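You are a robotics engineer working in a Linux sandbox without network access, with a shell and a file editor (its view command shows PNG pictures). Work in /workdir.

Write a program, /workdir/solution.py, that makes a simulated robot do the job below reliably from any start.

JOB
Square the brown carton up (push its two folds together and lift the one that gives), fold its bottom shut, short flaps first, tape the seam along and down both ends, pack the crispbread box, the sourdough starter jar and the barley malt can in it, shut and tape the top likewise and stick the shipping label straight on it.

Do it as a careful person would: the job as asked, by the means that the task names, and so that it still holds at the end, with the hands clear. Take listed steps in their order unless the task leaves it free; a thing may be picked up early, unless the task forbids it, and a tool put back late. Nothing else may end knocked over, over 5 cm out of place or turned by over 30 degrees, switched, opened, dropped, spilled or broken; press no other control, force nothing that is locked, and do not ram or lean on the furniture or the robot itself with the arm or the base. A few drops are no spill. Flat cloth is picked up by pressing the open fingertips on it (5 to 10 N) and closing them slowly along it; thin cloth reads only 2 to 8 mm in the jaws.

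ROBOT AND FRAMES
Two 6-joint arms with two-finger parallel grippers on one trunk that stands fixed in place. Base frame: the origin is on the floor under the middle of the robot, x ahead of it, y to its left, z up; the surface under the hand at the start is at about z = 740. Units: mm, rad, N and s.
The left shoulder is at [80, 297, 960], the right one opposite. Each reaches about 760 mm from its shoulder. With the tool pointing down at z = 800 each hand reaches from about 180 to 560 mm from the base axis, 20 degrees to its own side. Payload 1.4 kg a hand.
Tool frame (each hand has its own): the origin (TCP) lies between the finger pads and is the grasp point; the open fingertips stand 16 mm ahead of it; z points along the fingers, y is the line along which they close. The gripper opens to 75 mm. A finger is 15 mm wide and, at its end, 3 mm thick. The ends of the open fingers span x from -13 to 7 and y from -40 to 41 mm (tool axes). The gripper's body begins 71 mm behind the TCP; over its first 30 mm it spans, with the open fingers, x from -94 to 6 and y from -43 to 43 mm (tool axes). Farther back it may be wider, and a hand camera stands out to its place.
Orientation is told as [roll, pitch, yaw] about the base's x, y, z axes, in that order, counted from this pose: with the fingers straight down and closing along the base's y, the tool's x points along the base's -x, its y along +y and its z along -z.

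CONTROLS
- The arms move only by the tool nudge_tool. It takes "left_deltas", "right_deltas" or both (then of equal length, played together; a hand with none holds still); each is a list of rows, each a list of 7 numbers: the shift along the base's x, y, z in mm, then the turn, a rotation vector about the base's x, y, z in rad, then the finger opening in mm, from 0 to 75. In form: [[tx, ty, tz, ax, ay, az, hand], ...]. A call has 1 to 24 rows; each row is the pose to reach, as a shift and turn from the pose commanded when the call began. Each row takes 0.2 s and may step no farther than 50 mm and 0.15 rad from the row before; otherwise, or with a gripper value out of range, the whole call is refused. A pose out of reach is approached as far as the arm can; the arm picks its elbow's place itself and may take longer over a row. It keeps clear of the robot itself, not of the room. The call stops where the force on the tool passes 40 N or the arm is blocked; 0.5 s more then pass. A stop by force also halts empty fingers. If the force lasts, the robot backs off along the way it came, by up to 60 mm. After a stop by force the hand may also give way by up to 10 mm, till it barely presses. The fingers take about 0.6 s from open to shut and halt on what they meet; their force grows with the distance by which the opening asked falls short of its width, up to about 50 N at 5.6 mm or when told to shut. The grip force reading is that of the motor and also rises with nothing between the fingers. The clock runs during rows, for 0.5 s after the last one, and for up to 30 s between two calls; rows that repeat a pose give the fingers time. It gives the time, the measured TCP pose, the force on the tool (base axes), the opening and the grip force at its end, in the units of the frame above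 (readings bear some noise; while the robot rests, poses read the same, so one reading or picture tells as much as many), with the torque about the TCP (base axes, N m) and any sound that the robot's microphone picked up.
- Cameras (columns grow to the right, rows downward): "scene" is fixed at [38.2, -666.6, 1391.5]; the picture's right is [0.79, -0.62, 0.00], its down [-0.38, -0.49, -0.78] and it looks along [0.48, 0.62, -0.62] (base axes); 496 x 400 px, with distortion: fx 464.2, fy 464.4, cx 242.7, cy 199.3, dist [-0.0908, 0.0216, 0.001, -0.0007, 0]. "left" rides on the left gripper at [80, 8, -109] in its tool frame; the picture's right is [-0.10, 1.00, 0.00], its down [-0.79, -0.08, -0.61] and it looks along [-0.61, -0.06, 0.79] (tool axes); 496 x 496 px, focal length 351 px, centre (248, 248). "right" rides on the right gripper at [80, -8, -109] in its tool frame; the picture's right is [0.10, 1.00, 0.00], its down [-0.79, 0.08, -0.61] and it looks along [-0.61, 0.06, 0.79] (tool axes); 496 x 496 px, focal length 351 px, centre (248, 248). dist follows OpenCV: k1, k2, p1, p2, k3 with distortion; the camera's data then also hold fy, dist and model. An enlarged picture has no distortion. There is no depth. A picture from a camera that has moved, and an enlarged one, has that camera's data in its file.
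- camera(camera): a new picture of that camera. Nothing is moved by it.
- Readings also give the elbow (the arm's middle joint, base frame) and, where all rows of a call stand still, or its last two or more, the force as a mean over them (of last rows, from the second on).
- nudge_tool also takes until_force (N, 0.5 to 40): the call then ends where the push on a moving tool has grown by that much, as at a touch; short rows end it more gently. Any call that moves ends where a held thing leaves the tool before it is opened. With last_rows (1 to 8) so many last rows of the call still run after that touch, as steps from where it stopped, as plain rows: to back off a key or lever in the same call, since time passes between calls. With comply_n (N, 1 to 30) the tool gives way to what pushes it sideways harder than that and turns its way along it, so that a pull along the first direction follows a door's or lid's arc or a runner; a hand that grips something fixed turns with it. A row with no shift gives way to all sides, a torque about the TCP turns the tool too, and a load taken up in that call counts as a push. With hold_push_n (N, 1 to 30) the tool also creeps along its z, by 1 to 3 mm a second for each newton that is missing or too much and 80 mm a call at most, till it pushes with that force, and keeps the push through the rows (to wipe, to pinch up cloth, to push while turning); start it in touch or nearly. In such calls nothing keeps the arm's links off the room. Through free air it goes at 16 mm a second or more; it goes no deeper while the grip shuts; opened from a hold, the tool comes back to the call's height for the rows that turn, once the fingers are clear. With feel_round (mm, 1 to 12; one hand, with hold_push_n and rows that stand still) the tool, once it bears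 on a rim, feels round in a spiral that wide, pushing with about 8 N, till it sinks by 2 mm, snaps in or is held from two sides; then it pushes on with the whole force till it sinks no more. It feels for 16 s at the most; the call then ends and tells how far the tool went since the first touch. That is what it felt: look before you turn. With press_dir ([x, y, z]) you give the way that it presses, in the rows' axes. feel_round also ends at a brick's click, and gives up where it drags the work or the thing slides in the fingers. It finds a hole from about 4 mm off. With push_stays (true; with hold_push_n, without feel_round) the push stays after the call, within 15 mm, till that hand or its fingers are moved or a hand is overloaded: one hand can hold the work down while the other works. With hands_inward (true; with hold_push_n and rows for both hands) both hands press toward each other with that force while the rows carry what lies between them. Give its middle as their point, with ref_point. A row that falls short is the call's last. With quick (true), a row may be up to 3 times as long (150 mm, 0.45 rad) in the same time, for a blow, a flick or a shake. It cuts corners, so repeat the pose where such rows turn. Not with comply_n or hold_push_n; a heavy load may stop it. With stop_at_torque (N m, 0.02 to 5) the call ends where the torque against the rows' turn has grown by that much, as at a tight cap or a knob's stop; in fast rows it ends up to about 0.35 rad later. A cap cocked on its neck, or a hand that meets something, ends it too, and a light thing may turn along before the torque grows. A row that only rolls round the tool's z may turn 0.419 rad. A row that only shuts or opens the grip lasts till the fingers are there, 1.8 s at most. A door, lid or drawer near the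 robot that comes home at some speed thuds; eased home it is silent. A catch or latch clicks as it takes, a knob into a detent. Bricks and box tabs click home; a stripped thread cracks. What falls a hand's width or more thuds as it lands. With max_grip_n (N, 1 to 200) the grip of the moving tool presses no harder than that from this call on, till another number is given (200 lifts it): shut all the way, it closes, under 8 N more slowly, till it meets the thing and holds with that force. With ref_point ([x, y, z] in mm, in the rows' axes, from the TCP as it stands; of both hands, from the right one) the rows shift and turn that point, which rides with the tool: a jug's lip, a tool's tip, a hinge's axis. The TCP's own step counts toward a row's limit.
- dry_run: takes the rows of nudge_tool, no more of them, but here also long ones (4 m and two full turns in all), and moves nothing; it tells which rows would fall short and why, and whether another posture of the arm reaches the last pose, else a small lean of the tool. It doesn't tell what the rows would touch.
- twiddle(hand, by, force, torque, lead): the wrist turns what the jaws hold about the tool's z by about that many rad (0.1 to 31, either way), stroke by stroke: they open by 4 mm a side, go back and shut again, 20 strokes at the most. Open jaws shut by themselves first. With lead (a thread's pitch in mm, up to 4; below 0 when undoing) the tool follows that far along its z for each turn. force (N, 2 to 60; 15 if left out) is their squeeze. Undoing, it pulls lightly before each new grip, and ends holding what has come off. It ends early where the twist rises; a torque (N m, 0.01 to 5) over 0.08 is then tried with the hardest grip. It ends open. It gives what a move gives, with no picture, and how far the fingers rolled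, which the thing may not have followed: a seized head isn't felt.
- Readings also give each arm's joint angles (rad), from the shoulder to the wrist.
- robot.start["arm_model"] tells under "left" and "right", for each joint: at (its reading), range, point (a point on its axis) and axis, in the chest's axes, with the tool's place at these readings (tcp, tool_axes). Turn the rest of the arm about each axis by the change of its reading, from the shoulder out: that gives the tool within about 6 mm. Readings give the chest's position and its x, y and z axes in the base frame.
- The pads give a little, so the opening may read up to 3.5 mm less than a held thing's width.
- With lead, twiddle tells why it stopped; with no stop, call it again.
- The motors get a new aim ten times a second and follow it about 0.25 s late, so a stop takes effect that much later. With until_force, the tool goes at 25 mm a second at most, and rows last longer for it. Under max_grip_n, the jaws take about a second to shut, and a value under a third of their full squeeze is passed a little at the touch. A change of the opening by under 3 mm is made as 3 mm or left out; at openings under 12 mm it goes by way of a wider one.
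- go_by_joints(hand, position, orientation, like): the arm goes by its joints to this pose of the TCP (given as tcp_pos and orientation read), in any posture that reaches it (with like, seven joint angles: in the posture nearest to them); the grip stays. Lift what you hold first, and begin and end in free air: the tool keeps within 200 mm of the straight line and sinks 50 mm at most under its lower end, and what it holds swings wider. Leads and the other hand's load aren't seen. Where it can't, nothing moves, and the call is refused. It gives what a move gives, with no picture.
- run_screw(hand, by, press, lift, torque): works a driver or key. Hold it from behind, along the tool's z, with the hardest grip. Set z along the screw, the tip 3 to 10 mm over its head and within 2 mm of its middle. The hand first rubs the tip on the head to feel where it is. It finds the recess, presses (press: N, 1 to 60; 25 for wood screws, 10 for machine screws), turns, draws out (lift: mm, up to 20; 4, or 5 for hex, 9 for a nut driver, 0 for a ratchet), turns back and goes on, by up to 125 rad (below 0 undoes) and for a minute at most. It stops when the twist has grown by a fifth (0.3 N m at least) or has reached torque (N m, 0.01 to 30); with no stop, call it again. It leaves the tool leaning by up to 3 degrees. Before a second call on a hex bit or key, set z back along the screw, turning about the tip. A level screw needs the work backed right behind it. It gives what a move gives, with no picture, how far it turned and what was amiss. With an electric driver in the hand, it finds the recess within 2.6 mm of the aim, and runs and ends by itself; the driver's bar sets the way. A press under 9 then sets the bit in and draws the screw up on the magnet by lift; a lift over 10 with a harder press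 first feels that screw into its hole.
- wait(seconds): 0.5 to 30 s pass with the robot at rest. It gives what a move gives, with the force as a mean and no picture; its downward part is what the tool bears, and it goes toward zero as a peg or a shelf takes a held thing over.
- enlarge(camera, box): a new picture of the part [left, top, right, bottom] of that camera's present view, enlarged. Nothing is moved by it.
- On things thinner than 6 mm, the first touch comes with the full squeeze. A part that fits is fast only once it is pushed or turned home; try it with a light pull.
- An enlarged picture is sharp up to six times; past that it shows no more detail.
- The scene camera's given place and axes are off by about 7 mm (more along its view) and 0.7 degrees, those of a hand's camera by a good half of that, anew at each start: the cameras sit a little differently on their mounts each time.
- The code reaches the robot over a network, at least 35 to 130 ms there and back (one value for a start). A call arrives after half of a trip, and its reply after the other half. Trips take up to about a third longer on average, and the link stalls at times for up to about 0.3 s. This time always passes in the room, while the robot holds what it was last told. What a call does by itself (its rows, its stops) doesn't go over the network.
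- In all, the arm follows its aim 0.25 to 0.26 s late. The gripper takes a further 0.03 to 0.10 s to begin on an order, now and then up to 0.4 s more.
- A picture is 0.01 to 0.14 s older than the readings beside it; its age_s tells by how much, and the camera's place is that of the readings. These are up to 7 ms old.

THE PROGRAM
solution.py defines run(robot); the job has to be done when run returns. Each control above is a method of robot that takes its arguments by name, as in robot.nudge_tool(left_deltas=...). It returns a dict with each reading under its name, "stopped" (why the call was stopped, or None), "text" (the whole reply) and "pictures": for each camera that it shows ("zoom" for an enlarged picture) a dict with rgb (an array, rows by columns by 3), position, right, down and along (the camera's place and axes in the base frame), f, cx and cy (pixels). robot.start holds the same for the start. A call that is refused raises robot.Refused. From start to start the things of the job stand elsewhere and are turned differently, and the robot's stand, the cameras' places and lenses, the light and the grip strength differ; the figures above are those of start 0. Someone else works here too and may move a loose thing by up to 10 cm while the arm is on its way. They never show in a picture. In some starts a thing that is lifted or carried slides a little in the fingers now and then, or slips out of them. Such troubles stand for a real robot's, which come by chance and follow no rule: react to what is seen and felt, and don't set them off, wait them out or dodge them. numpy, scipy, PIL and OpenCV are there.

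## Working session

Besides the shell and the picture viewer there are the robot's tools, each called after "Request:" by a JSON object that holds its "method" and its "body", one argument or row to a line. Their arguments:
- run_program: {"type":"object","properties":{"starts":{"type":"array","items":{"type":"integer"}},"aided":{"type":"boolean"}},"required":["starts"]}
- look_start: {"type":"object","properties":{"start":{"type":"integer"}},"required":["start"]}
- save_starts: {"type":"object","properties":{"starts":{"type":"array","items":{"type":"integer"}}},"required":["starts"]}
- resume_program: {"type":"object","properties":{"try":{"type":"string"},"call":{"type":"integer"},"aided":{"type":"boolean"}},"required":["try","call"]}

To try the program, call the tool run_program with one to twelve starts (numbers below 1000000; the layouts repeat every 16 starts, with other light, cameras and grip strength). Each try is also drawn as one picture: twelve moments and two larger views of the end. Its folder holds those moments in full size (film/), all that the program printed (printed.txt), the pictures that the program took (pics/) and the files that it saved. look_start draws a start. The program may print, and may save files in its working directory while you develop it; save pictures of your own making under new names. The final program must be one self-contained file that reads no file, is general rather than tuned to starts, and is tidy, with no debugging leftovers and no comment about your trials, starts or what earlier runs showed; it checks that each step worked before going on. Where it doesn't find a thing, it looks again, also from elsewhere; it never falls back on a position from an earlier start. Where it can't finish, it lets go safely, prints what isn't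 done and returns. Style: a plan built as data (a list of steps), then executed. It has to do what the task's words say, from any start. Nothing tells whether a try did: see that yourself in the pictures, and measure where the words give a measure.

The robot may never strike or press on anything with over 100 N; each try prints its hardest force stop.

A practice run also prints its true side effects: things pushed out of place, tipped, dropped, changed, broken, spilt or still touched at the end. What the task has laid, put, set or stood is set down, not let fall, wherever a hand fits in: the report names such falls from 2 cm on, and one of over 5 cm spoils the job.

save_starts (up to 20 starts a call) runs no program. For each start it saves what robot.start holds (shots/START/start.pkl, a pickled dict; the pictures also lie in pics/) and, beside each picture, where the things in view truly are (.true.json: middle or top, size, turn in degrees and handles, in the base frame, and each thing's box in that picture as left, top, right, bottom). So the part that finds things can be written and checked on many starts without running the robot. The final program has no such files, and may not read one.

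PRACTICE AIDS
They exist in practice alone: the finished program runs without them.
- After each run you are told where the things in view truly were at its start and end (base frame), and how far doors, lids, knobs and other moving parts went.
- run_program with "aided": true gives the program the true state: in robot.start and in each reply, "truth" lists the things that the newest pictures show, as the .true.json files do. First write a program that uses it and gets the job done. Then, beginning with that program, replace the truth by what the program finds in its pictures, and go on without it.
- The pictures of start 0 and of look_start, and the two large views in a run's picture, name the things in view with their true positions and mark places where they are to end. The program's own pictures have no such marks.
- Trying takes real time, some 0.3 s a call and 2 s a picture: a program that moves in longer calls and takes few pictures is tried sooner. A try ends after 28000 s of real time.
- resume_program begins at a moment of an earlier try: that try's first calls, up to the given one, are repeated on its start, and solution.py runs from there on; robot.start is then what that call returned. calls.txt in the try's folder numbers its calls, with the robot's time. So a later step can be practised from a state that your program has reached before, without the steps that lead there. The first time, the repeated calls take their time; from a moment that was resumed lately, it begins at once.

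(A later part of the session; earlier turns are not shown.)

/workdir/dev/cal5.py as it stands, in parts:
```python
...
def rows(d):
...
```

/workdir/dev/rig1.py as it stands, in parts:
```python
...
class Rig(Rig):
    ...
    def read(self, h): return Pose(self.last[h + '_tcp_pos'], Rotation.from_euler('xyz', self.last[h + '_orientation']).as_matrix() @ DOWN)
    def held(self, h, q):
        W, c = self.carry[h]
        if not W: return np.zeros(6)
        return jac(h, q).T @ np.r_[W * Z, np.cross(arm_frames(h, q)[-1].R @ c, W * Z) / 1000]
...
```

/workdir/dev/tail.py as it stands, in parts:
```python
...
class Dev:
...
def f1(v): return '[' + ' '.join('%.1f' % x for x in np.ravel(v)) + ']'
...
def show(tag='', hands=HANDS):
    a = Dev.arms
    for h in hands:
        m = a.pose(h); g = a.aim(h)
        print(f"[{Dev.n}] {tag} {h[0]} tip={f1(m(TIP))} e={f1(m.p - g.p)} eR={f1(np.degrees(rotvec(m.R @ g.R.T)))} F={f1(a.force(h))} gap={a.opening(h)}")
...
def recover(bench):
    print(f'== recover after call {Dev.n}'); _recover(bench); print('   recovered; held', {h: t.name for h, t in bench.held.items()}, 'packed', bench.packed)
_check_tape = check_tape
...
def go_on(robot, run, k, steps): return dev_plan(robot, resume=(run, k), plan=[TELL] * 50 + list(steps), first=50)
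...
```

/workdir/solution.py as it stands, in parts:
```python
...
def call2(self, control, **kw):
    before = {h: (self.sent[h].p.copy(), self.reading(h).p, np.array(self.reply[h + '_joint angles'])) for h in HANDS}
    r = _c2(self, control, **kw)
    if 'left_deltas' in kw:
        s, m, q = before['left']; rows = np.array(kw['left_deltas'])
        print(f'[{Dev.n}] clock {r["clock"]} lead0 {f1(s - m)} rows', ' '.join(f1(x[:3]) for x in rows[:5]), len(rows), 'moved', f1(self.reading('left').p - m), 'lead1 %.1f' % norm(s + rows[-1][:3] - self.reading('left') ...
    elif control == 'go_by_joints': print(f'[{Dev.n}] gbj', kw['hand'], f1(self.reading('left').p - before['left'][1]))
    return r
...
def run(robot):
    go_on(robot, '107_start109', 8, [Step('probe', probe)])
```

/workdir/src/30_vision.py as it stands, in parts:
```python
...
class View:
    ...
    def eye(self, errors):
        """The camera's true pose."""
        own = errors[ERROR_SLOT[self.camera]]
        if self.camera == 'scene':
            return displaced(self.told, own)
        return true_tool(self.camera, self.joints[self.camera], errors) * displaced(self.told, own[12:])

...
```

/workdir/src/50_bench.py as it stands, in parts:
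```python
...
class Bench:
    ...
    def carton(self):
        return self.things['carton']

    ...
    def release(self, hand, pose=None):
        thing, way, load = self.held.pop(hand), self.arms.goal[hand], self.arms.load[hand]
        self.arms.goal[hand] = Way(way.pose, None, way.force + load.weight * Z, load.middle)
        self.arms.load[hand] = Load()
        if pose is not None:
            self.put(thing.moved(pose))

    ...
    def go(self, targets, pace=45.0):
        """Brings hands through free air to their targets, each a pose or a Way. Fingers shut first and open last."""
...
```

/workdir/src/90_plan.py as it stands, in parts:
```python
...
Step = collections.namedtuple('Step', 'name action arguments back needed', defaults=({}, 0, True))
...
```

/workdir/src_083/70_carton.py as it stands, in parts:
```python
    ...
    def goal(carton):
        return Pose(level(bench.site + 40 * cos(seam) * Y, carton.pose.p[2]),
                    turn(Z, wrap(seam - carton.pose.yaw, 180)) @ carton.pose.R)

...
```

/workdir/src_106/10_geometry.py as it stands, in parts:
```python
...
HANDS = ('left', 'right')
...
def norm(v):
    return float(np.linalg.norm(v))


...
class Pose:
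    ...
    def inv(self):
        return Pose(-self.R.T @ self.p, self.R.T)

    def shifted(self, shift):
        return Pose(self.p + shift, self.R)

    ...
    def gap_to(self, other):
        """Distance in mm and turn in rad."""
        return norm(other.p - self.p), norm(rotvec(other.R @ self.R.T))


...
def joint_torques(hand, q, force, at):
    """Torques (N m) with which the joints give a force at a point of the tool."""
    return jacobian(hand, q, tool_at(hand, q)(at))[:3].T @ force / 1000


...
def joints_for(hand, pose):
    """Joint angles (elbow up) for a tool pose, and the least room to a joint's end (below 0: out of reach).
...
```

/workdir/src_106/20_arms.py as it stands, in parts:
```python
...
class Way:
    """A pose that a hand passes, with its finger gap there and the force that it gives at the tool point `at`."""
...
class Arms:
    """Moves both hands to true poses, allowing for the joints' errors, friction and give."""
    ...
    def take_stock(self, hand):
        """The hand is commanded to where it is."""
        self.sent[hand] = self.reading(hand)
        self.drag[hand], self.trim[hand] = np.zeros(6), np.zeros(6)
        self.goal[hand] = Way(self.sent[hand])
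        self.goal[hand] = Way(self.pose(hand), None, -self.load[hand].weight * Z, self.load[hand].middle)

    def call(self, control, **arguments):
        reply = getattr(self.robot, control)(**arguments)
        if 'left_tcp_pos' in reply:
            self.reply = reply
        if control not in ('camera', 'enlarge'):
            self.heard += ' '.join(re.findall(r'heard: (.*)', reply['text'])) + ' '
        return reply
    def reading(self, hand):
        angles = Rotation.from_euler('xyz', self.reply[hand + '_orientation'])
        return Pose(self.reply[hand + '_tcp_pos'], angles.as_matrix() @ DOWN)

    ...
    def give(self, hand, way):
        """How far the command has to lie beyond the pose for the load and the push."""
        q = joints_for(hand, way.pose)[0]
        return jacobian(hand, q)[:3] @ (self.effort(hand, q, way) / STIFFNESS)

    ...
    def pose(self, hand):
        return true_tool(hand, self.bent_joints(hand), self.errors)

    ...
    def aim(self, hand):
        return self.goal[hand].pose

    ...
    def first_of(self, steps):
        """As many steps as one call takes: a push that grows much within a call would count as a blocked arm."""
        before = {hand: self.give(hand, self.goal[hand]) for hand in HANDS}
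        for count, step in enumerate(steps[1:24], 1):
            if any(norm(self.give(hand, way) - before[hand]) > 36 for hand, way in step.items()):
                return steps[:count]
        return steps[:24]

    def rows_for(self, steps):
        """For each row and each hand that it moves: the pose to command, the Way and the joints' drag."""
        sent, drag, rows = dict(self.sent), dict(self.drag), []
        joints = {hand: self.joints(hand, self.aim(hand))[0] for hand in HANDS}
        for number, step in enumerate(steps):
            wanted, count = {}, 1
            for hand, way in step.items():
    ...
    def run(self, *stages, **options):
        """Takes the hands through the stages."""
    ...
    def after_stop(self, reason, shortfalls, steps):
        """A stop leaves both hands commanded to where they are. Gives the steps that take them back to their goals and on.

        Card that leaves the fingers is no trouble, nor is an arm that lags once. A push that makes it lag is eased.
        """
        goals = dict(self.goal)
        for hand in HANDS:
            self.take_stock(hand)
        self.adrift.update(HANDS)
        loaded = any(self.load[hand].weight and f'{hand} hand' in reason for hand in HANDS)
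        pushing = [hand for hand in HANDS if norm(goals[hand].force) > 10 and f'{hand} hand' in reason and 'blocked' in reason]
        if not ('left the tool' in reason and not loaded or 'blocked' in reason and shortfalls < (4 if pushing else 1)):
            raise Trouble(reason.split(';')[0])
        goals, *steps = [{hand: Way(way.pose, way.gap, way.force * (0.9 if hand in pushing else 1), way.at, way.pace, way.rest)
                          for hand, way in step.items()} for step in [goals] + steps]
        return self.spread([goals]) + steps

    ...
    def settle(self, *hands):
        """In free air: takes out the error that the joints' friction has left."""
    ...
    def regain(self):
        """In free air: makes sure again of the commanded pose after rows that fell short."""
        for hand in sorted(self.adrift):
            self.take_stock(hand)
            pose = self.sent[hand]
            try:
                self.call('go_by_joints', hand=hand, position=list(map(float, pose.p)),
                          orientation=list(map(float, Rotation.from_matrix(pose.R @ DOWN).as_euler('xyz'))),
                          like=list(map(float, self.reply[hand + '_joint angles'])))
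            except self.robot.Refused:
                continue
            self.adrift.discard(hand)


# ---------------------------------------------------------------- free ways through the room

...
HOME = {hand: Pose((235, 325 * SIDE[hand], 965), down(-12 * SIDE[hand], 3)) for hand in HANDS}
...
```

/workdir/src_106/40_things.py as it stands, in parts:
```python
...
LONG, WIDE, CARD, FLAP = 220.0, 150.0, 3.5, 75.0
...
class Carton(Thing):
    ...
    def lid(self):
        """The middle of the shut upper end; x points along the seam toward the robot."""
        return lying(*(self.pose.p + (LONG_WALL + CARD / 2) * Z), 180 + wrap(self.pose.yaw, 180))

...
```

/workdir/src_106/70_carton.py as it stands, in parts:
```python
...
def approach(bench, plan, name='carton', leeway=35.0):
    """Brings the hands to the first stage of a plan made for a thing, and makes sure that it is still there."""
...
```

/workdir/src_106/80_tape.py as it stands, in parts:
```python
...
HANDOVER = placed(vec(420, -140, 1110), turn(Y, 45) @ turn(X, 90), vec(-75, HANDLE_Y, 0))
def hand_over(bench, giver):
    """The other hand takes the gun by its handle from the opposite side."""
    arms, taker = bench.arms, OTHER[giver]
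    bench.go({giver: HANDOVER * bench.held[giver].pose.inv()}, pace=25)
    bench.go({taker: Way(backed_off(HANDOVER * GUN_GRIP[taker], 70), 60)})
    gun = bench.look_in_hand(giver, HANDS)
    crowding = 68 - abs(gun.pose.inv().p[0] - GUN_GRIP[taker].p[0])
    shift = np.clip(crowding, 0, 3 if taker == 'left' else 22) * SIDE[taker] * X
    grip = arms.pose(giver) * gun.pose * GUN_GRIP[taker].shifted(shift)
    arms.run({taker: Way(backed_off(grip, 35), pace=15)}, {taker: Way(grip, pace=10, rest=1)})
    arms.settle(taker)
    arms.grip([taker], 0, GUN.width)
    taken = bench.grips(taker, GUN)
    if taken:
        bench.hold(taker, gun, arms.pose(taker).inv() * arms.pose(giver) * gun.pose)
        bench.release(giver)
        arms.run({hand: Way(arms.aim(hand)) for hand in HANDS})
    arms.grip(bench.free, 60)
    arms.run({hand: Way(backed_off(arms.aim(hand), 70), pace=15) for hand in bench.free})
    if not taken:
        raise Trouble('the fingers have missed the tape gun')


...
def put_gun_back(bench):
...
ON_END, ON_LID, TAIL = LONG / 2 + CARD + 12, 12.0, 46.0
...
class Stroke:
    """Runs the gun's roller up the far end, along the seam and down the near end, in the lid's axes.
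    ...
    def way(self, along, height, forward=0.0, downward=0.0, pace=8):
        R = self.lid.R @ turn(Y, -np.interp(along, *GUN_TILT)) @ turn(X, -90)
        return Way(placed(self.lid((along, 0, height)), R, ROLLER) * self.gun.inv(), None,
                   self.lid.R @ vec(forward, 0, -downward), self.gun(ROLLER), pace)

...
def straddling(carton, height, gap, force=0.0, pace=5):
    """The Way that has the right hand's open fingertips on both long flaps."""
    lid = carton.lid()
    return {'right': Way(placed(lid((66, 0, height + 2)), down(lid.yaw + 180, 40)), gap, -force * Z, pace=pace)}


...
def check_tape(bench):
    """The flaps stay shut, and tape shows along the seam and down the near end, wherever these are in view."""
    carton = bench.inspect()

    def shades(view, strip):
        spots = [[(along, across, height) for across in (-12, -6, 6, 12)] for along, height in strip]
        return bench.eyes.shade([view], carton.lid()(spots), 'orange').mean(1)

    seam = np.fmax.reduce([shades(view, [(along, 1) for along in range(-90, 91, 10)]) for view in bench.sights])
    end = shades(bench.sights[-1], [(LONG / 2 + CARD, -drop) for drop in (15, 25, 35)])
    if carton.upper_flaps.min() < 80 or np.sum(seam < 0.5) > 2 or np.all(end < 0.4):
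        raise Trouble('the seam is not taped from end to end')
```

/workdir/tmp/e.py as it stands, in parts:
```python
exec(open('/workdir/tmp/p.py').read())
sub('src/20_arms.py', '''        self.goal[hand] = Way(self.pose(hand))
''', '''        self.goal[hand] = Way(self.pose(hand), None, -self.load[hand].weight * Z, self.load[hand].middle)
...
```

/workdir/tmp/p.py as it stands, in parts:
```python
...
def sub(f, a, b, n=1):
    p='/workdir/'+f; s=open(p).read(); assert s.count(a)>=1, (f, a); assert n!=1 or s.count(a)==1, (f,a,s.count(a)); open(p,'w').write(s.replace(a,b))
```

```bash
cd /workdir; cat tmp/p.py; cat > tmp/e1.py <<'E'
exec(open('/workdir/tmp/p.py').read())
sub('src/20_arms.py', """        self.sent[hand] = self.reading(hand)
        self.drag[hand], self.trim[hand] = np.zeros(6), np.zeros(6)
        self.goal[hand] = Way(self.sent[hand])
        self.goal[hand] = Way(self.pose(hand), None, -self.load[hand].weight * Z, self.load[hand].middle)
""", """        self.sent[hand] = self.reading(hand)
        self.slacken(hand)
        self.goal[hand] = Way(self.sent[hand])
        self.goal[hand] = Way(self.pose(hand), None, -self.load[hand].weight * Z, self.load[hand].middle)

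    def slacken(self, hand):
        \"\"\"Leaves to the joints' friction what it can bear of the load: a command far above a still hand counts as blocked.\"\"\"
        load, q = self.load[hand], joints_for(hand, self.sent[hand])[0]
        self.drag[hand] = -np.sign(joint_torques(hand, q, load.weight * Z, load.middle).round(1))
        self.trim[hand] = np.zeros(6)
""")
sub('src/20_arms.py', """            self.adrift.discard(hand)
""", """            self.adrift.discard(hand)
            if self.load[hand].weight:
                self.run({hand: Way(self.aim(hand))})
""")
sub('src/20_arms.py', """        Card that leaves the fingers is no trouble, nor is an arm that lags once. A push that makes it lag is eased.
""", """        Card that leaves the fingers is no trouble, nor is an arm that lags for a while. A push that makes it lag is eased.
""")
sub('src/20_arms.py', """        if not ('left the tool' in reason and not loaded or 'blocked' in reason and shortfalls < (4 if pushing else 1)):
""", """        patience = 4 if pushing or 'on something' not in reason else 1
        if not ('left the tool' in reason and not loaded or 'blocked' in reason and shortfalls < patience):
""")
sub('src/80_tape.py', """        bench.release(giver)
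        arms.run({hand: Way(arms.aim(hand)) for hand in HANDS})
""", """        bench.release(giver)
        arms.slacken(taker)
        arms.run({hand: Way(arms.aim(hand)) for hand in HANDS})
""")
sub('src/80_tape.py', """    seam = np.fmax.reduce([shades(view, [(along, 1) for along in range(-90, 91, 10)]) for view in bench.sights])
    end = shades(bench.sights[-1], [(LONG / 2 + CARD, -drop) for drop in (15, 25, 35)])
""", """    facing = [view for view in bench.sights if carton.lid().inv()(view.eye(bench.arms.errors).p)[0] > LONG / 2 + 40]
    seam = np.fmax.reduce([shades(view, [(along, 1) for along in range(-90, 91, 10)]) for view in bench.sights])
    end = np.fmax.reduce([shades(view, [(LONG / 2 + CARD, -drop) for drop in (15, 25, 35)]) for view in facing + bench.sights[-1:]])
""")
E
python3 tmp/e1.py; grep -h "blocked" runs/*/log.txt | sed 's/.*the arm was blocked//; s/;.*//' | sort | uniq -c | sort -rn | head; grep -h "tape on" runs/10[57]_start*/log.txt | awk '{print $3, $(NF-2), $(NF-1), $NF}' | paste - - - | head -40
```

```text
import re
def sub(f, a, b, n=1):
    p='/workdir/'+f; s=open(p).read(); assert s.count(a)>=1, (f, a); assert n!=1 or s.count(a)==1, (f,a,s.count(a)); open(p,'w').write(s.replace(a,b))
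     27 
     20  (hand on something outside)
      8 .
      7  (hand on something outside).
      4  (hand on something outside)') run:469 < run_stages:2484 < fold_second_long_flap:1884 < fold_long_flaps:1909
      2  (arm near the other arm)
      1 ') after_stop:494 < run:477 < run_stages:2658 < go:1334 < approach:1654 < tape:2191
      1 ') after_stop:493 < run:477 < run_stages:2594 < lift:1277 < pick_gun:2052 < fetch_gun:2082
      1 ') after_stop:493 < run:477 < run_stages:2594 < go:1319 < hand_over:2033 < fetch_gun:2084
      1 ') after_stop:489 < run:477 < run_stages:2587 < lift:1270 < pick_gun:2045 < fetch_gun:2075
10 on the bottom	left 38 48 43]	right 29 23 24]
scene 0 0 25]	19 on the top	left 5 12 16]
right 93 86 80]	scene 81 75 76]	10 on the bottom
left 37 44 34]	right 28 28 33]	scene 75 75 75]
10 on the bottom	left 20 38 39]	right 43 26 27]
scene 100 100 100]	19 on the top	left 14 15 16]
right 99 95 92]	scene 100 100 100]	10 on the bottom
left 5 10 22]	right 54 41 48]	scene 100 100 100]
19 on the top	left 8 10 13]	right 100 100 100]
scene 0 0 25]	10 on the bottom	left 27 36 31]
right 50 46 54]	scene 0 0 0]	19 on the top
left 1 10 17]	right 100 100 100]	scene 75 75 75]
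10 on the bottom	left 34 40 35]	right 40 36 38]
scene 0 0 0]	19 on the top	left 5 11 17]
right 100 100 100]	scene 50 50 50]	10 on the bottom
left 29 35 34]	right 46 39 51]	scene 0 0 0]
19 on the top	left 2 10 16]	right 100 100 96]
scene 0 0 0]	10 on the bottom	left 27 40 37]
right 44 21 22]	scene 50 24 11]	20 on the top
left 15 18 19]	right 100 99 100]	scene 47 31 8]
10 on the bottom	left 12 13 18]	right 100 100 100]
scene 100 100 100]	20 on the top	left 16 17 19]
right 91 83 76]	scene 100 100 100]	10 on the bottom
left 9 20 27]	right 43 25 34]	scene 100 100 100]
20 on the top	left 6 10 16]	right 100 100 100]
scene 100 100 100]	10 on the bottom	left 16 25 32]
right 50 55 63]	scene 89 93 96]	20 on the top
left 6 8 15]	right 100 100 100]	scene 100 100 100]
10 on the bottom	left 39 46 35]	right 59 18 19]
scene 100 100 100]	20 on the top	left 6 11 17]
right 100 100 100]	scene 39 41 55]	10 on the bottom
left 22 32 35]	right 27 24 27]	scene 100 100 100]
20 on the top	left 12 15 17]	right 100 100 100]
scene 100 100 100]	10 on the bottom	left 8 18 21]
right 55 35 42]	scene 0 0 0]	20 on the top
left 2 7 12]	right 100 100 100]	scene 0 0 0]
10 on the bottom	left 49 53 55]	right 57 28 34]
scene 0 0 0]	20 on the top	left 19 18 20]
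right 100 100 100]	scene 25 49 47]	10 on the bottom
left 17 30 43]	right 33 18 19]	scene 52 43 39]
```

```bash
cd /workdir; cat > tmp/e2.py <<'E'
exec(open('/workdir/tmp/p.py').read())
sub('src/80_tape.py', """    facing = [view for view in bench.sights if carton.lid().inv()(view.eye(bench.arms.errors).p)[0] > LONG / 2 + 40]
""", "")
sub('src/80_tape.py', """    end = np.fmax.reduce([shades(view, [(LONG / 2 + CARD, -drop) for drop in (15, 25, 35)]) for view in facing + bench.sights[-1:]])
""", """    end = np.array([shades(view, [(LONG / 2 + CARD, -drop) for drop in (15, 25, 35)]) for view in bench.sights[-2:]])
""")
E
python3 tmp/e2.py; grep -h "tape on" runs/10[57]_start*/log.txt | tr -d '[]' | awk '{s=""; for(i=4;i<=14;i++) s=s" "$i; print $3, s}' | grep -v "^on\|^the" | head -0
python3 - <<'E'
import glob,re,numpy as np
for f in sorted(glob.glob('/workdir/runs/10[57]_start*/log.txt')):
    L=[l for l in open(f) if l.startswith('   tape on')]
    for i in range(0,len(L),3):
        A=np.array([[int(x) for x in re.findall(r'\d+',l)] for l in L[i:i+3]])
        print(f.split('/')[-2], A.max(0)[1:10].min(), A.max(0)[:11])
E
cat > dev/exp.py <<'E'
TRIES = 3
_c2 = Arms.call
def call2(self, control, **kw):
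    before = {h: (self.sent[h].p.copy(), self.reading(h).p, np.array(self.reply[h + '_joint angles'])) for h in HANDS}
    r = _c2(self, control, **kw)
    if 'left_deltas' in kw:
        s, m, q = before['left']; rows = np.array(kw['left_deltas'])
        print(f'[{Dev.n}] lead0 {norm(s - m):.0f} last row', f1(rows[-1][:3]), len(rows), 'moved', f1(self.reading('left').p - m), 'lead1 %.1f' % norm(s + rows[-1][:3] - self.reading('left').p))
    elif control == 'go_by_joints': print(f'[{Dev.n}] gbj', kw['hand'], f1(self.reading('left').p - before['left'][1]))
    return r
Arms.call = call2
def probe(b):
    a = b.arms
    approach(b, lambda carton: [{**straddling(carton, 75, 66), 'left': Stroke(b).way(-ON_END - 25, 50)}]); show('there')
    b.go({'right': HOME['right']})
    b.go({'left': HANDOVER * b.held['left'].pose.inv()}, pace=25); show('back')
    a.run({'left': Way(a.aim('left').shifted(4 * Z))}); show('small up')
    a.settle('left'); show('settled')
    for h in HANDS: a.take_stock(h)
    a.adrift.update(HANDS)
    recover(b); show('recovered')
    put_gun_back(b)
def run(robot):
    go_on(robot, '107_start109', 8, [Step('probe', probe)])
E
dev/build
```

```text
105_start18 50 [ 25  50 100 100 100 100 100 100 100 100 100]
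105_start18 100 [100 100 100 100 100 100 100 100 100 100 100]
105_start19 75 [ 50  75 100 100 100 100 100 100 100 100 100]
105_start20 100 [ 50 100 100 100 100 100 100 100 100 100 100]
105_start20 100 [100 100 100 100 100 100 100 100 100 100 100]
105_start31 100 [ 50 100 100 100 100 100 100 100 100 100 100]
105_start31 100 [100 100 100 100 100 100 100 100 100 100 100]
105_start42 75 [ 50  75 100 100 100 100 100 100 100 100 100]
105_start42 100 [100 100 100 100 100 100 100 100 100 100 100]
105_start46 100 [ 50 100 100 100 100 100 100 100 100 100 100]
105_start46 100 [100 100 100 100 100 100 100 100 100 100 100]
105_start59 100 [ 75 100 100 100 100 100 100 100 100 100 100]
105_start59 100 [100 100 100 100 100 100 100 100 100 100 100]
107_start101 99 [ 49  99 100 100 100 100 100 100 100 100 100]
107_start101 100 [100 100 100 100 100 100 100 100 100 100 100]
107_start104 100 [100 100 100 100 100 100 100 100 100 100 100]
107_start104 100 [100 100 100 100 100 100 100 100 100 100 100]
107_start105 100 [ 50 100 100 100 100 100 100 100 100 100 100]
107_start105 100 [100 100 100 100 100 100 100 100 100 100 100]
107_start106 100 [100 100 100 100 100 100 100 100 100 100 100]
107_start106 100 [100 100 100 100 100 100 100 100 100 100 100]
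107_start108 100 [ 50 100 100 100 100 100 100 100 100 100 100]
107_start108 100 [100 100 100 100 100 100 100 100 100 100 100]
107_start110 100 [ 50 100 100 100 100 100 100 100 100 100 100]
107_start110 100 [100 100 100 100 100 100 100 100 100 100 100]
107_start111 75 [ 50  75 100 100 100 100 100 100 100 100 100]
107_start111 100 [100 100 100 100 100 100 100 100 100 100 100]
107_start97 75 [ 50  75 100 100 100 100 100 100 100 100 100]
107_start97 100 [100 100 100 100 100 100 100 100 100 100 100]
107_start98 50 [ 25  50 100 100 100 100 100 100 100 100 100]
107_start98 100 [100 100 100 100 100 100 100 100 100 100 100]
2774 lines
```

Request:
{"method": "resume_program", "body": {
  "try": "107_start109",
  "call": 215,
  "aided": true
}}

```text
start 109: the program ran to its end; ended at 467 s after 52 calls; force stops 0; side effects: pk gun is still touched; pk gun does not stay where it was left; picture: runs/110_start109/film.png
truly, at the start (base frame, mm): brown carton middle [389.0, 123.0, 742.0], turned -76.0 degrees; crispbread box middle [330.0, 316.0, 773.0], turned 159.0 degrees; brown carton inside top [346.0, 112.0, 818.0], turned -76.0 degrees; sourdough starter jar middle [301.0, -286.0, 776.0], turned -79.0 degrees; barley malt can middle [341.0, -203.0, 775.0], turned -29.0 degrees; shipping label middle [489.0, 364.0, 815.0], turned -119.0 degrees; brown carton back bottom flap middle [339.0, -44.0, 751.0], turned to 0.0 degrees (shut 90.0, open 0.0); brown carton left bottom flap middle [298.0, 137.0, 748.0], turned to 0.0 degrees (shut 90.0, open 0.0); brown carton left wall middle [380.0, 157.0, 748.0], turned to 2.0 degrees (shut 90.0, open 0.0); brown carton back wall middle [425.0, -22.0, 751.0], turned to 178.0 degrees (shut 90.0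, open 0.0); brown carton front bottom flap middle [303.0, 102.0, 742.0], turned to 0.0 degrees (shut 90.0, open 0.0); brown carton left top flap middle [463.0, 178.0, 748.0], turned to 0.0 degrees (shut 90.0, open 0.0); label feeder middle [512.0, 352.0, 777.0], turned -119.0 degrees; brown carton front top flap middle [475.0, 145.0, 742.0], turned to 0.0 degrees (shut 90.0, open 0.0); brown carton back top flap middle [511.0, 0.0, 751.0], turned to 0.0 degrees (shut 90.0, open 0.0); bakery door lever middle [89.0, 636.0, 1021.0], turned to -0.0 degrees (shut 0.0, open 40.0)
truly, at the end (base frame, mm): brown carton middle [413.0, 95.0, 866.0], turned -148.0 degrees; crispbread box middle [297.0, 373.0, 773.0], turned -163.0 degrees; brown carton inside top [453.0, 30.0, 911.0], turned -148.0 degrees; sourdough starter jar middle [273.0, -356.0, 776.0], turned -79.0 degrees; barley malt can middle [364.0, -355.0, 775.0], turned -29.0 degrees; shipping label middle [489.0, 364.0, 815.0], turned -119.0 degrees; red tape gun middle [479.0, -135.0, 1030.0], turned -3.0 degrees; brown carton back bottom flap middle [472.0, -13.0, 940.0], turned to 53.1 degrees (shut 90.0, open 0.0); brown carton right bottom flap middle [389.0, -12.0, 910.0], turned to 94.8 degrees (shut 90.0, open 0.0); brown carton back wall middle [488.0, -39.0, 866.0], turned to 92.6 degrees (shut 90.0, open 0.0); brown carton right wall middle [355.0, -31.0, 866.0], turned to 87.4 degrees (shut 90.0, open 0.0); brown carton front bottom flap middle [428.0, 70.0, 941.0], turned to 51.2 degrees (shut 90.0, open 0.0); brown carton left bottom flap middle [512.0, 69.0, 910.0], turned to 95.0 degrees (shut 90.0, open 0.0); brown carton back top flap middle [488.0, -38.0, 778.0], turned to 0.6 degrees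 (shut 90.0, open 0.0); brown carton right top flap middle [355.0, -31.0, 782.0], turned to -0.0 degrees (shut 90.0, open 0.0); brown carton left wall middle [545.0, 87.0, 866.0], turned to 87.4 degrees (shut 90.0, open 0.0)
truly, parts that move: brown carton back bottom flap turns from 90 (shut) to 0 (open) degrees: 0 at the start, 0 to 53.1 on the way, 53.1 at the end; brown carton left bottom flap turns from 90 (shut) to 0 (open) degrees: 0 at the start, 0 to 95 on the way, 95 at the end; brown carton left wall turns from 90 (shut) to 0 (open) degrees: 2 at the start, 2 to 87.4 on the way, 87.4 at the end; brown carton back wall turns from 90 (shut) to 0 (open) degrees: 178 at the start, 92.6 to 178 on the way, 92.6 at the end; brown carton front bottom flap turns from 90 (shut) to 0 (open) degrees: 0 at the start, 0 to 51.2 on the way, 51.2 at the end; brown carton left top flap turns from 90 (shut) to 0 (open) degrees: 0 at the start, 0 to 0 on the way, 0 at the end; brown carton front top flap turns from 90 (shut) to 0 (open) degrees: 0 at the start, 0 to 1.6 on the way, 1.6 at the end; brown carton back top flap turns from 90 (shut) to 0 (open) degrees: 0 at the start, 0 to 0.6 on the way, 0.6 at the end
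```

```bash
cd /workdir; cut -c1-200 runs/110_start109/log.txt
```

```text
== step 50 after call 215 clock 380.9 real 0 probe
[216] gbj left [-3.7 1.6 -18.8]
[217] lead0 19 last row [1.2 -1.5 -8.3] 1 moved [-0.6 0.2 -13.3] lead1 24.7
[218] lead0 25 last row [0.5 -0.3 19.8] 1 moved [0.0 -0.9 0.5] lead1 43.6
  [219] >> stopped in row 1 (left hand): the arm was blocked; the commanded pose is now the measured one
[219] lead0 44 last row [-0.2 0.4 19.9] 1 moved [-2.4 0.9 -9.9] lead1 73.4
  [220] >> stopped in row 2 (left hand): the arm was blocked; the commanded pose is now the measured one
[220] lead0 0 last row [4.7 3.4 65.3] 2 moved [-1.1 1.9 -8.2] lead1 73.7
  [221] >> stopped in row 2 (left hand): the arm was blocked; the commanded pose is now the measured one
[221] lead0 0 last row [1.7 -1.5 75.5] 2 moved [-1.0 0.8 -5.4] lead1 81.0
  [222] >> stopped in row 2 (left hand): the arm was blocked; the commanded pose is now the measured one
[222] lead0 0 last row [5.8 -1.6 80.9] 2 moved [2.2 -0.6 2.1] lead1 78.9
  [223] >> stopped in row 2 (left hand): the arm was blocked; the commanded pose is now the measured one
[223] lead0 0 last row [-2.4 -2.4 78.8] 2 moved [-2.7 -0.4 -3.7] lead1 82.5
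[223]  l tip=[430.1 -154.5 1041.1] e=[0.4 -0.4 2.9] eR=[-0.3 -0.6 -0.1] F=[-0.9 0.7 -3.1] gap=21.8
TROUBLE 50 Trouble('stopped in row 2 (left hand): the arm was blocked') after_stop:501 < run:483 < run_stages:2668 < regain:555 < go:1331 < approach:1663 < probe:2764
[223]  true [450.3 27.9 866.0] ex[-85 -53   0] ey[   0    0 -100] yaw -148.1 fold 87 bbf=53 fbf=51 lbf=95 rbf=95
Could not probe: stopped in row 2 (left hand): the arm was blocked.
== recover after call 223
[224]  r tip=[371.9 -191.1 1161.0] e=[-0.0 0.2 0.1] eR=[-0.0 0.0 0.0] F=[-0.1 0.0 -0.6] gap=59.8
[225]  r tip=[372.2 -191.3 1200.9] e=[0.4 -0.0 -0.0] eR=[-0.1 -0.0 -0.0] F=[-3.0 2.7 -3.9] gap=59.8
[226] lead0 8 last row [1.7 -2.3 5.1] 2 moved [0.0 0.2 -4.5] lead1 17.9
[227] lead0 18 last row [1.4 -1.4 16.2] 2 moved [2.0 -0.7 4.6] lead1 29.3
[227]  l tip=[430.1 -153.1 1030.6] e=[1.5 -0.3 -2.9] eR=[-0.2 0.1 0.2] F=[-2.2 2.3 -3.7] gap=21.8
[228] lead0 29 last row [0.7 4.3 117.4] 10 moved [3.5 -2.0 118.7] lead1 27.6
[228]  l tip=[433.1 -158.5 1148.7] e=[4.7 -5.7 14.4] eR=[-3.3 -3.0 -0.5] F=[-5.6 3.6 -7.4] gap=21.8
[229] gbj left [-4.4 2.2 -17.9]
[230] lead0 19 last row [2.4 -2.8 9.4] 2 moved [0.7 -0.5 -7.7] lead1 35.8
[231] lead0 36 last row [-0.3 0.1 18.6] 1 moved [1.1 -1.6 5.6] lead1 48.2
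[231]  l tip=[430.8 -156.5 1129.5] e=[-3.3 1.1 -19.3] eR=[2.4 3.8 0.2] F=[1.0 -0.6 -2.2] gap=21.8
[232] gbj right [0.3 -0.4 1.4]
  !! right room -0.08 q 0.54 0.68 0.62 1.61 1.30 -0.82
  [234] >> right hand out of reach, approached as far as the arm can: row 8 (row 8: the arm would meet the other arm; short by 5.0 mm and 0.017 rad)
  !! right room -0.08 q 0.54 0.68 0.62 1.61 1.30 -0.82
  [235] >> right hand out of reach, approached as far as the arm can: row 1 (row 1: the arm would meet the other arm; short by 19.0 mm and 0.105 rad)
  !! right room -0.08 q 0.54 0.68 0.62 1.61 1.30 -0.82
  [236] >> right hand out of reach, approached as far as the arm can: row 1 (row 1: the arm would meet the other arm; short by 17.0 mm and 0.087 rad)
  !! right room -0.08 q 0.54 0.68 0.62 1.61 1.30 -0.82
  [237] >> right hand out of reach, approached as far as the arm can: row 1 (row 1: the arm would meet the other arm; short by 24.0 mm and 0.14 rad)
  !! right room -0.08 q 0.54 0.68 0.62 1.61 1.30 -0.82
  [238] >> right hand out of reach, approached as far as the arm can: row 1 (row 1: the arm would meet the other arm; short by 20.0 mm and 0.122 rad)
  !! right room -0.08 q 0.54 0.68 0.62 1.61 1.30 -0.82
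  [239] >> right hand out of reach, approached as far as the arm can: row 1 (row 1: the arm would meet the other arm; short by 25.0 mm and 0.14 rad)
  !! right room -0.08 q 0.54 0.68 0.62 1.61 1.30 -0.82
  [240] >> right hand out of reach, approached as far as the arm can: row 1 (row 1: the arm would meet the other arm; short by 24.0 mm and 0.122 rad)
Could not probe: the arms cannot go that way.
== recover after call 240
  !! right room -0.06 q 0.51 0.64 0.66 1.59 1.30 -0.79
  [241] >> right hand out of reach, approached as far as the arm can: row 1 (row 1: the arm would meet the other arm; short by 21.0 mm and 0.14 rad)
  !! right room -0.04 q 0.49 0.61 0.69 1.58 1.30 -0.75
  [242] >> right hand out of reach, approached as far as the arm can: row 1 (row 1: the arm would meet the other arm; short by 16.0 mm and 0.105 rad)
  !! right room -0.03 q 0.46 0.58 0.71 1.56 1.30 -0.72
  [243] >> right hand out of reach, approached as far as the arm can: row 1 (row 1: the arm would meet the other arm; short by 19.0 mm and 0.14 rad)
  !! right room -0.02 q 0.43 0.55 0.73 1.55 1.29 -0.68
  [244] >> right hand out of reach, approached as far as the arm can: row 1 (row 1: the arm would meet the other arm; short by 12.0 mm and 0.105 rad)
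  !! right room -0.02 q 0.28 0.46 0.71 1.55 1.29 -0.51
  [245] >> right hand out of reach, approached as far as the arm can: row 1 (row 1: the arm would meet the other arm; short by 6.0 mm and 0.087 rad)
  !! right room -0.02 q 0.28 0.46 0.71 1.55 1.29 -0.51
[246]  r tip=[459.8 -166.9 1112.2] e=[1.8 -7.5 11.4] eR=[0.1 -2.5 -1.1] F=[1.5 -1.8 0.6] gap=59.6
[247] lead0 80 last row [15.8 14.0 -54.7] 5 moved [2.3 2.8 -2.0] lead1 27.7
[247]  l tip=[439.4 -142.7 1096.8] e=[0.4 1.5 -1.8] eR=[0.1 0.5 0.1] F=[-3.1 2.0 -4.0] gap=21.8
[248] lead0 28 last row [-7.3 2.3 114.3] 9 moved [-5.7 7.8 62.0] lead1 79.0
[248]  l tip=[432.9 -134.2 1158.8] e=[-5.9 9.7 -38.3] eR=[5.8 6.1 0.4] F=[-10.9 9.6 -15.3] gap=21.8
[252] see carton [451.3 28.1 865.7] yaw -148.1 fold 87 flaps [[52, 92, 53, 92], [0, 0, 0, 0]] | err [0.9 0.2 -0.3] 0.0deg fold 87 bb=53 fb=51 lb=95 rb=95 m=0.86 moved 1
   recovered; held {'left': 'tape gun'} packed set()
== step 50 after call 252 clock 440.8 real 142 probe
[253] gbj right [0.1 0.0 0.2]
[254]  r tip=[319.8 -0.7 1000.8] e=[-0.3 0.2 0.5] eR=[-0.1 -0.1 0.1] F=[0.4 0.9 2.2] gap=65.9
[255] lead0 50 last row [176.5 255.3 -74.5] 19 moved [184.0 263.8 -49.3] lead1 26.6
[257] see carton [451.0 28.1 865.7] yaw -148.1 fold 87 flaps [[51, 92, 53, 92], [0, 0, 0, 0]] | err [0.6 0.2 -0.3] 0.0deg fold 87 bb=53 fb=51 lb=95 rb=95 m=0.86 moved 0
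[257] there l tip=[633.3 122.1 1147.7] e=[3.0 2.1 -3.7] eR=[-0.1 0.6 -0.0] F=[0.5 0.1 -1.9] gap=21.8
[257] there r tip=[395.0 -5.4 995.7] e=[-0.2 1.2 0.5] eR=[0.5 0.1 0.1] F=[3.0 4.8 2.5] gap=65.9
[259] lead0 27 last row [-191.5 -262.6 -1.8] 24 moved [-185.0 -277.0 -40.1] lead1 64.1
[260] lead0 64 last row [0.0 0.0 0.0] 2 moved [-0.1 0.0 -0.1] lead1 64.2
[260] back l tip=[442.7 -156.0 1095.7] e=[3.1 0.6 5.0] eR=[-0.6 -0.8 0.5] F=[6.1 -4.8 -2.7] gap=21.8
[260] back r tip=[236.4 -326.5 948.1] e=[-2.1 -2.3 -1.1] eR=[-0.0 0.9 -0.2] F=[-0.4 0.6 0.3] gap=65.9
  [261] >> stopped in row 1 (left hand): the arm was blocked; the commanded pose is now the measured one
[261] lead0 64 last row [0.3 -0.1 21.4] 1 moved [-3.4 3.1 -21.3] lead1 106.1
[262] lead0 0 last row [-0.3 -5.2 36.3] 1 moved [0.3 -1.3 2.3] lead1 34.3
  [263] >> stopped in row 1 (left hand): the arm was blocked; the commanded pose is now the measured one
[263] lead0 34 last row [-5.8 0.2 40.3] 1 moved [0.4 -1.9 7.4] lead1 67.3
  [264] >> stopped in row 1 (left hand): the arm was blocked; the commanded pose is now the measured one
[264] lead0 0 last row [0.1 5.0 35.7] 1 moved [-2.6 5.1 -26.4] lead1 62.1
  [265] >> stopped in row 2 (left hand): the arm was blocked; the commanded pose is now the measured one
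[265] lead0 0 last row [-7.3 -6.9 81.8] 2 moved [-3.0 -1.7 -5.0] lead1 87.1
  [266] >> stopped in row 3 (left hand): the arm was blocked; the commanded pose is now the measured one
[266] lead0 0 last row [5.9 0.0 86.9] 3 moved [4.6 0.2 1.9] lead1 85.0
[266]  l tip=[436.8 -151.2 1058.5] e=[0.4 -0.4 3.0] eR=[-0.3 -0.6 -0.1] F=[-0.1 0.1 -2.5] gap=21.8
TROUBLE 50 Trouble('stopped in row 3 (left hand): the arm was blocked') after_stop:501 < run:483 < run_stages:2668 < probe:2767
[266]  true [450.3 27.9 866.0] ex[-85 -53   0] ey[   0    0 -100] yaw -148.1 fold 87 bbf=53 fbf=51 lbf=95 rbf=95
Could not probe: stopped in row 3 (left hand): the arm was blocked.
== step 99 after call 266 clock 466.7 real 183 END FAILED
```

```bash
cd /workdir; cat > tmp/e3.py <<'E'
exec(open('/workdir/tmp/p.py').read())
sub('src/20_arms.py', """            if self.load[hand].weight:
                self.run({hand: Way(self.aim(hand))})
""", "")
sub('src/20_arms.py', """        \"\"\"As many steps as one call takes: a push that grows much within a call would count as a blocked arm.\"\"\"
        before = {hand: self.give(hand, self.goal[hand]) for hand in HANDS}
        for count, step in enumerate(steps[1:24], 1):
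            if any(norm(self.give(hand, way) - before[hand]) > 36 for hand, way in step.items()):
                return steps[:count]
        return steps[:24]
""", """        \"\"\"As many steps as one call takes: a push that grows much within a call would count as a blocked arm.

        So would a load that is taken up in a short call, so a loaded hand is let go on while it travels.
        \"\"\"
        def allowed(hand, way):
            return 36 + bool(self.load[hand].weight) * self.aim(hand).gap_to(way.pose)[0]

        before = {hand: self.give(hand, self.goal[hand]) for hand in HANDS}
        for count, step in enumerate(steps[1:24], 1):
            if any(norm(self.give(hand, way) - before[hand]) > allowed(hand, way) for hand, way in step.items()):
                return steps[:count]
        return steps[:24]
""")
E
python3 tmp/e3.py; python3 - <<'E'
s=open('/workdir/dev/exp.py').read()
s=s.replace("""    a.run({'left': Way(a.aim('left').shifted(4 * Z))}); show('small up')
    a.settle('left'); show('settled')
""","")
open('/workdir/dev/exp.py','w').write(s)
E
dev/build
```

```text
2776 lines
```

Request:
{"method": "resume_program", "body": {
  "try": "107_start109",
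  "call": 215,
  "aided": true
}}

```text
start 109: the program ran to its end; ended at 441 s after 36 calls; force stops 0; side effects: pk gun is still touched; picture: runs/111_start109/film.png
truly, at the start (base frame, mm): brown carton middle [389.0, 123.0, 742.0], turned -76.0 degrees; crispbread box middle [330.0, 316.0, 773.0], turned 159.0 degrees; brown carton inside top [346.0, 112.0, 818.0], turned -76.0 degrees; sourdough starter jar middle [301.0, -286.0, 776.0], turned -79.0 degrees; barley malt can middle [341.0, -203.0, 775.0], turned -29.0 degrees; shipping label middle [489.0, 364.0, 815.0], turned -119.0 degrees; brown carton back bottom flap middle [339.0, -44.0, 751.0], turned to 0.0 degrees (shut 90.0, open 0.0); brown carton left bottom flap middle [298.0, 137.0, 748.0], turned to 0.0 degrees (shut 90.0, open 0.0); brown carton left wall middle [380.0, 157.0, 748.0], turned to 2.0 degrees (shut 90.0, open 0.0); brown carton back wall middle [425.0, -22.0, 751.0], turned to 178.0 degrees (shut 90.0, open 0.0); brown carton front bottom flap middle [303.0, 102.0, 742.0], turned to 0.0 degrees (shut 90.0, open 0.0); brown carton left top flap middle [463.0, 178.0, 748.0], turned to 0.0 degrees (shut 90.0, open 0.0); label feeder middle [512.0, 352.0, 777.0], turned -119.0 degrees; brown carton front top flap middle [475.0, 145.0, 742.0], turned to 0.0 degrees (shut 90.0, open 0.0); brown carton back top flap middle [511.0, 0.0, 751.0], turned to 0.0 degrees (shut 90.0, open 0.0); bakery door lever middle [89.0, 636.0, 1021.0], turned to -0.0 degrees (shut 0.0, open 40.0)
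truly, at the end (base frame, mm): brown carton middle [413.0, 95.0, 866.0], turned -148.0 degrees; crispbread box middle [297.0, 373.0, 773.0], turned -163.0 degrees; brown carton inside top [453.0, 30.0, 911.0], turned -148.0 degrees; sourdough starter jar middle [273.0, -356.0, 776.0], turned -79.0 degrees; barley malt can middle [364.0, -355.0, 775.0], turned -29.0 degrees; shipping label middle [489.0, 364.0, 815.0], turned -119.0 degrees; red tape gun middle [501.0, -126.0, 1151.0], turned 5.0 degrees; brown carton back bottom flap middle [472.0, -13.0, 940.0], turned to 53.1 degrees (shut 90.0, open 0.0); brown carton right bottom flap middle [389.0, -12.0, 910.0], turned to 94.8 degrees (shut 90.0, open 0.0); brown carton right wall middle [355.0, -31.0, 866.0], turned to 87.4 degrees (shut 90.0, open 0.0); brown carton back wall middle [488.0, -39.0, 866.0], turned to 92.6 degrees (shut 90.0, open 0.0); brown carton front bottom flap middle [428.0, 70.0, 941.0], turned to 51.2 degrees (shut 90.0, open 0.0); brown carton left bottom flap middle [512.0, 69.0, 910.0], turned to 95.0 degrees (shut 90.0, open 0.0); brown carton right top flap middle [355.0, -31.0, 782.0], turned to -0.0 degrees (shut 90.0, open 0.0); brown carton back top flap middle [488.0, -38.0, 778.0], turned to 0.6 degrees (shut 90.0, open 0.0); brown carton front top flap middle [413.0, 94.0, 778.0], turned to 1.6 degrees (shut 90.0, open 0.0)
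truly, parts that move: brown carton back bottom flap turns from 90 (shut) to 0 (open) degrees: 0 at the start, 0 to 53.1 on the way, 53.1 at the end; brown carton left bottom flap turns from 90 (shut) to 0 (open) degrees: 0 at the start, 0 to 95 on the way, 95 at the end; brown carton left wall turns from 90 (shut) to 0 (open) degrees: 2 at the start, 2 to 87.4 on the way, 87.4 at the end; brown carton back wall turns from 90 (shut) to 0 (open) degrees: 178 at the start, 92.6 to 178 on the way, 92.6 at the end; brown carton front bottom flap turns from 90 (shut) to 0 (open) degrees: 0 at the start, 0 to 51.2 on the way, 51.2 at the end; brown carton left top flap turns from 90 (shut) to 0 (open) degrees: 0 at the start, 0 to 1.2 on the way, 1.2 at the end; brown carton front top flap turns from 90 (shut) to 0 (open) degrees: 0 at the start, 0 to 1.6 on the way, 1.6 at the end; brown carton back top flap turns from 90 (shut) to 0 (open) degrees: 0 at the start, 0 to 0.6 on the way, 0.6 at the end
```

```bash
cd /workdir; cut -c1-200 runs/111_start109/log.txt
```

```text
== step 50 after call 215 clock 380.9 real 0 probe
[216] gbj left [-3.7 1.6 -18.8]
[217] gbj right [-0.5 0.3 -4.4]
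[218] lead0 24 last row [178.6 273.1 74.5] 24 moved [186.9 279.4 68.2] lead1 30.9
[219] lead0 31 last row [0.0 -0.0 0.0] 24 moved [0.0 -0.7 0.7] lead1 30.0
[221] see carton [451.0 28.2 865.7] yaw -148.1 fold 87 flaps [[51, 92, 53, 92], [0, 0, 0, 0]] | err [0.7 0.3 -0.3] 0.0deg fold 87 bb=53 fb=51 lb=95 rb=95 m=0.85 moved 1
[221] there l tip=[631.1 121.5 1150.5] e=[1.0 -0.1 -1.0] eR=[-0.3 0.2 -0.2] F=[-7.8 1.0 -9.1] gap=21.8
[221] there r tip=[395.4 -5.0 992.4] e=[-0.2 1.3 -2.6] eR=[-0.5 0.1 0.0] F=[-3.5 -3.8 -2.8] gap=65.9
[223] lead0 29 last row [-181.3 -269.0 5.7] 24 moved [-175.8 -284.3 -34.8] lead1 70.1
[224] lead0 70 last row [-6.6 4.5 -14.4] 3 moved [-7.6 7.1 -8.9] lead1 64.2
[224] back l tip=[441.6 -156.9 1095.6] e=[2.2 -0.3 4.9] eR=[-0.5 -0.7 0.2] F=[6.7 -4.8 -4.1] gap=21.8
[224] back r tip=[236.4 -324.7 948.0] e=[-2.2 -0.4 -1.1] eR=[-0.2 0.7 0.0] F=[-1.1 0.7 1.8] gap=65.9
== recover after call 224
[225]  r tip=[235.4 -325.9 947.9] e=[-0.2 -0.1 0.0] eR=[-0.0 0.1 0.0] F=[-0.4 2.1 0.6] gap=65.9
[226]  r tip=[228.2 -326.0 984.4] e=[-6.8 -0.3 -3.4] eR=[0.2 2.2 0.0] F=[-3.4 0.3 -3.2] gap=65.9
  [227] >> stopped in row 1 (left hand): the arm was blocked; the commanded pose is now the measured one
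[227] lead0 2 last row [3.1 -0.1 8.8] 1 moved [-0.6 3.4 -20.3] lead1 31.6
  [228] >> stopped in row 5 (left hand): the arm was blocked; the commanded pose is now the measured one
[228] lead0 0 last row [-7.6 3.6 107.2] 5 moved [3.8 -3.3 20.5] lead1 87.8
  [229] >> stopped in row 2 (left hand): the arm was blocked; the commanded pose is now the measured one
[229] lead0 0 last row [-15.5 1.8 59.6] 2 moved [-3.9 -0.3 -11.5] lead1 72.1
  [230] >> stopped in row 3 (left hand): the arm was blocked; the commanded pose is now the measured one
[230] lead0 0 last row [-3.0 5.7 72.8] 3 moved [1.8 1.5 -7.4] lead1 80.5
  [231] >> stopped in row 3 (left hand): the arm was blocked; the commanded pose is now the measured one
[231] lead0 0 last row [-11.2 0.8 97.2] 3 moved [0.7 -3.1 9.5] lead1 88.6
[231]  l tip=[442.4 -158.8 1088.5] e=[0.3 -0.2 3.2] eR=[-0.3 -0.6 -0.0] F=[0.5 -0.5 -1.8] gap=21.8
TROUBLE 50 Trouble('stopped in row 3 (left hand): the arm was blocked') after_stop:507 < run:489 < run_stages:2672 < ease_off:526 < recover:2485 < recover:2719 < probe:2773
[231]  true [450.3 27.9 866.0] ex[-85 -53   0] ey[   0    0 -100] yaw -148.1 fold 87 bbf=53 fbf=51 lbf=95 rbf=95
Could not probe: stopped in row 3 (left hand): the arm was blocked.
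== recover after call 231
[232]  r tip=[237.4 -326.3 988.4] e=[-0.1 -0.1 0.1] eR=[0.0 -0.0 -0.0] F=[-0.8 0.5 -0.2] gap=65.9
[233] lead0 6 last row [2.5 -1.9 9.7] 2 moved [0.8 -0.1 -3.0] lead1 19.3
[234] lead0 19 last row [0.6 -0.1 19.0] 2 moved [1.6 -0.2 5.2] lead1 33.0
[234]  l tip=[443.9 -158.5 1080.9] e=[2.1 -0.5 -1.2] eR=[-0.3 -0.3 0.1] F=[-2.9 2.0 -4.0] gap=21.8
[235] lead0 33 last row [-1.9 5.6 116.2] 10 moved [1.3 -1.2 122.7] lead1 26.9
[235]  l tip=[445.0 -163.3 1203.4] e=[3.4 -5.3 20.4] eR=[-3.4 -3.5 -0.6] F=[-5.4 4.9 -9.2] gap=21.8
[236] gbj left [-2.7 0.9 -20.4]
[237] gbj right [-0.3 0.4 -6.6]
  !! right room -0.07 q 0.54 0.68 0.63 1.61 1.30 -0.82
  [238] >> right hand out of reach, approached as far as the arm can: row 13 (row 13: the arm would meet the other arm; short by 7.0 mm and 0.052 rad)
  !! right room -0.07 q 0.54 0.68 0.63 1.61 1.30 -0.82
  [239] >> right hand out of reach, approached as far as the arm can: row 1 (row 1: the arm would meet the other arm; short by 23.0 mm and 0.14 rad)
  !! right room -0.07 q 0.54 0.68 0.63 1.61 1.30 -0.82
  [240] >> right hand out of reach, approached as far as the arm can: row 1 (row 1: the arm would meet the other arm; short by 19.0 mm and 0.122 rad)
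  !! right room -0.07 q 0.54 0.68 0.63 1.61 1.30 -0.82
  [241] >> right hand out of reach, approached as far as the arm can: row 1 (row 1: the arm would meet the other arm; short by 17.0 mm and 0.105 rad)
  !! right room -0.07 q 0.54 0.68 0.63 1.61 1.30 -0.82
  [242] >> right hand out of reach, approached as far as the arm can: row 1 (row 1: the arm would meet the other arm; short by 23.0 mm and 0.14 rad)
  !! right room -0.07 q 0.54 0.68 0.63 1.61 1.30 -0.82
  [243] >> right hand out of reach, approached as far as the arm can: row 1 (row 1: the arm would meet the other arm; short by 23.0 mm and 0.122 rad)
  !! right room -0.07 q 0.54 0.68 0.63 1.61 1.30 -0.82
  [244] >> right hand out of reach, approached as far as the arm can: row 1 (row 1: the arm would meet the other arm; short by 20.0 mm and 0.122 rad)
Could not probe: the arms cannot go that way.
== recover after call 244
  !! right room -0.05 q 0.48 0.59 0.76 1.59 1.27 -0.72
  [245] >> right hand out of reach, approached as far as the arm can: row 1 (row 1: the arm would meet the other arm; short by 21.0 mm and 0.122 rad)
  !! right room -0.04 q 0.45 0.54 0.81 1.57 1.25 -0.67
  [246] >> right hand out of reach, approached as far as the arm can: row 1 (row 1: the arm would meet the other arm; short by 24.0 mm and 0.14 rad)
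  !! right room -0.03 q 0.25 0.31 1.10 1.57 1.16 -0.39
  [247] >> right hand out of reach, approached as far as the arm can: row 1 (row 1: the arm would meet the other arm; short by 20.0 mm and 0.122 rad)
  !! right room -0.03 q 0.25 0.31 1.10 1.57 1.16 -0.39
  [248] >> right hand out of reach, approached as far as the arm can: row 1 (row 1: the arm would meet the other arm; short by 24.0 mm and 0.14 rad)
  !! right room -0.03 q 0.25 0.31 1.10 1.57 1.16 -0.39
  [249] >> right hand out of reach, approached as far as the arm can: row 1 (row 1: the arm would meet the other arm; short by 18.0 mm and 0.105 rad)
  !! right room -0.03 q 0.25 0.31 1.10 1.57 1.16 -0.39
  [250] >> right hand out of reach, approached as far as the arm can: row 1 (row 1: the arm would meet the other arm; short by 24.0 mm and 0.14 rad)
  !! right room -0.03 q 0.25 0.31 1.10 1.57 1.16 -0.39
  [251] >> right hand out of reach, approached as far as the arm can: row 1 (row 1: the arm would meet the other arm; short by 12.0 mm and 0.052 rad)
[251]  r tip=[382.6 -163.7 1058.4] e=[-11.4 -19.0 4.6] eR=[0.9 2.9 -6.9] F=[-6.6 -3.3 -5.4] gap=65.9
Could not probe: the arms cannot go that way.
== step 99 after call 251 clock 441.1 real 94 END FAILED
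```

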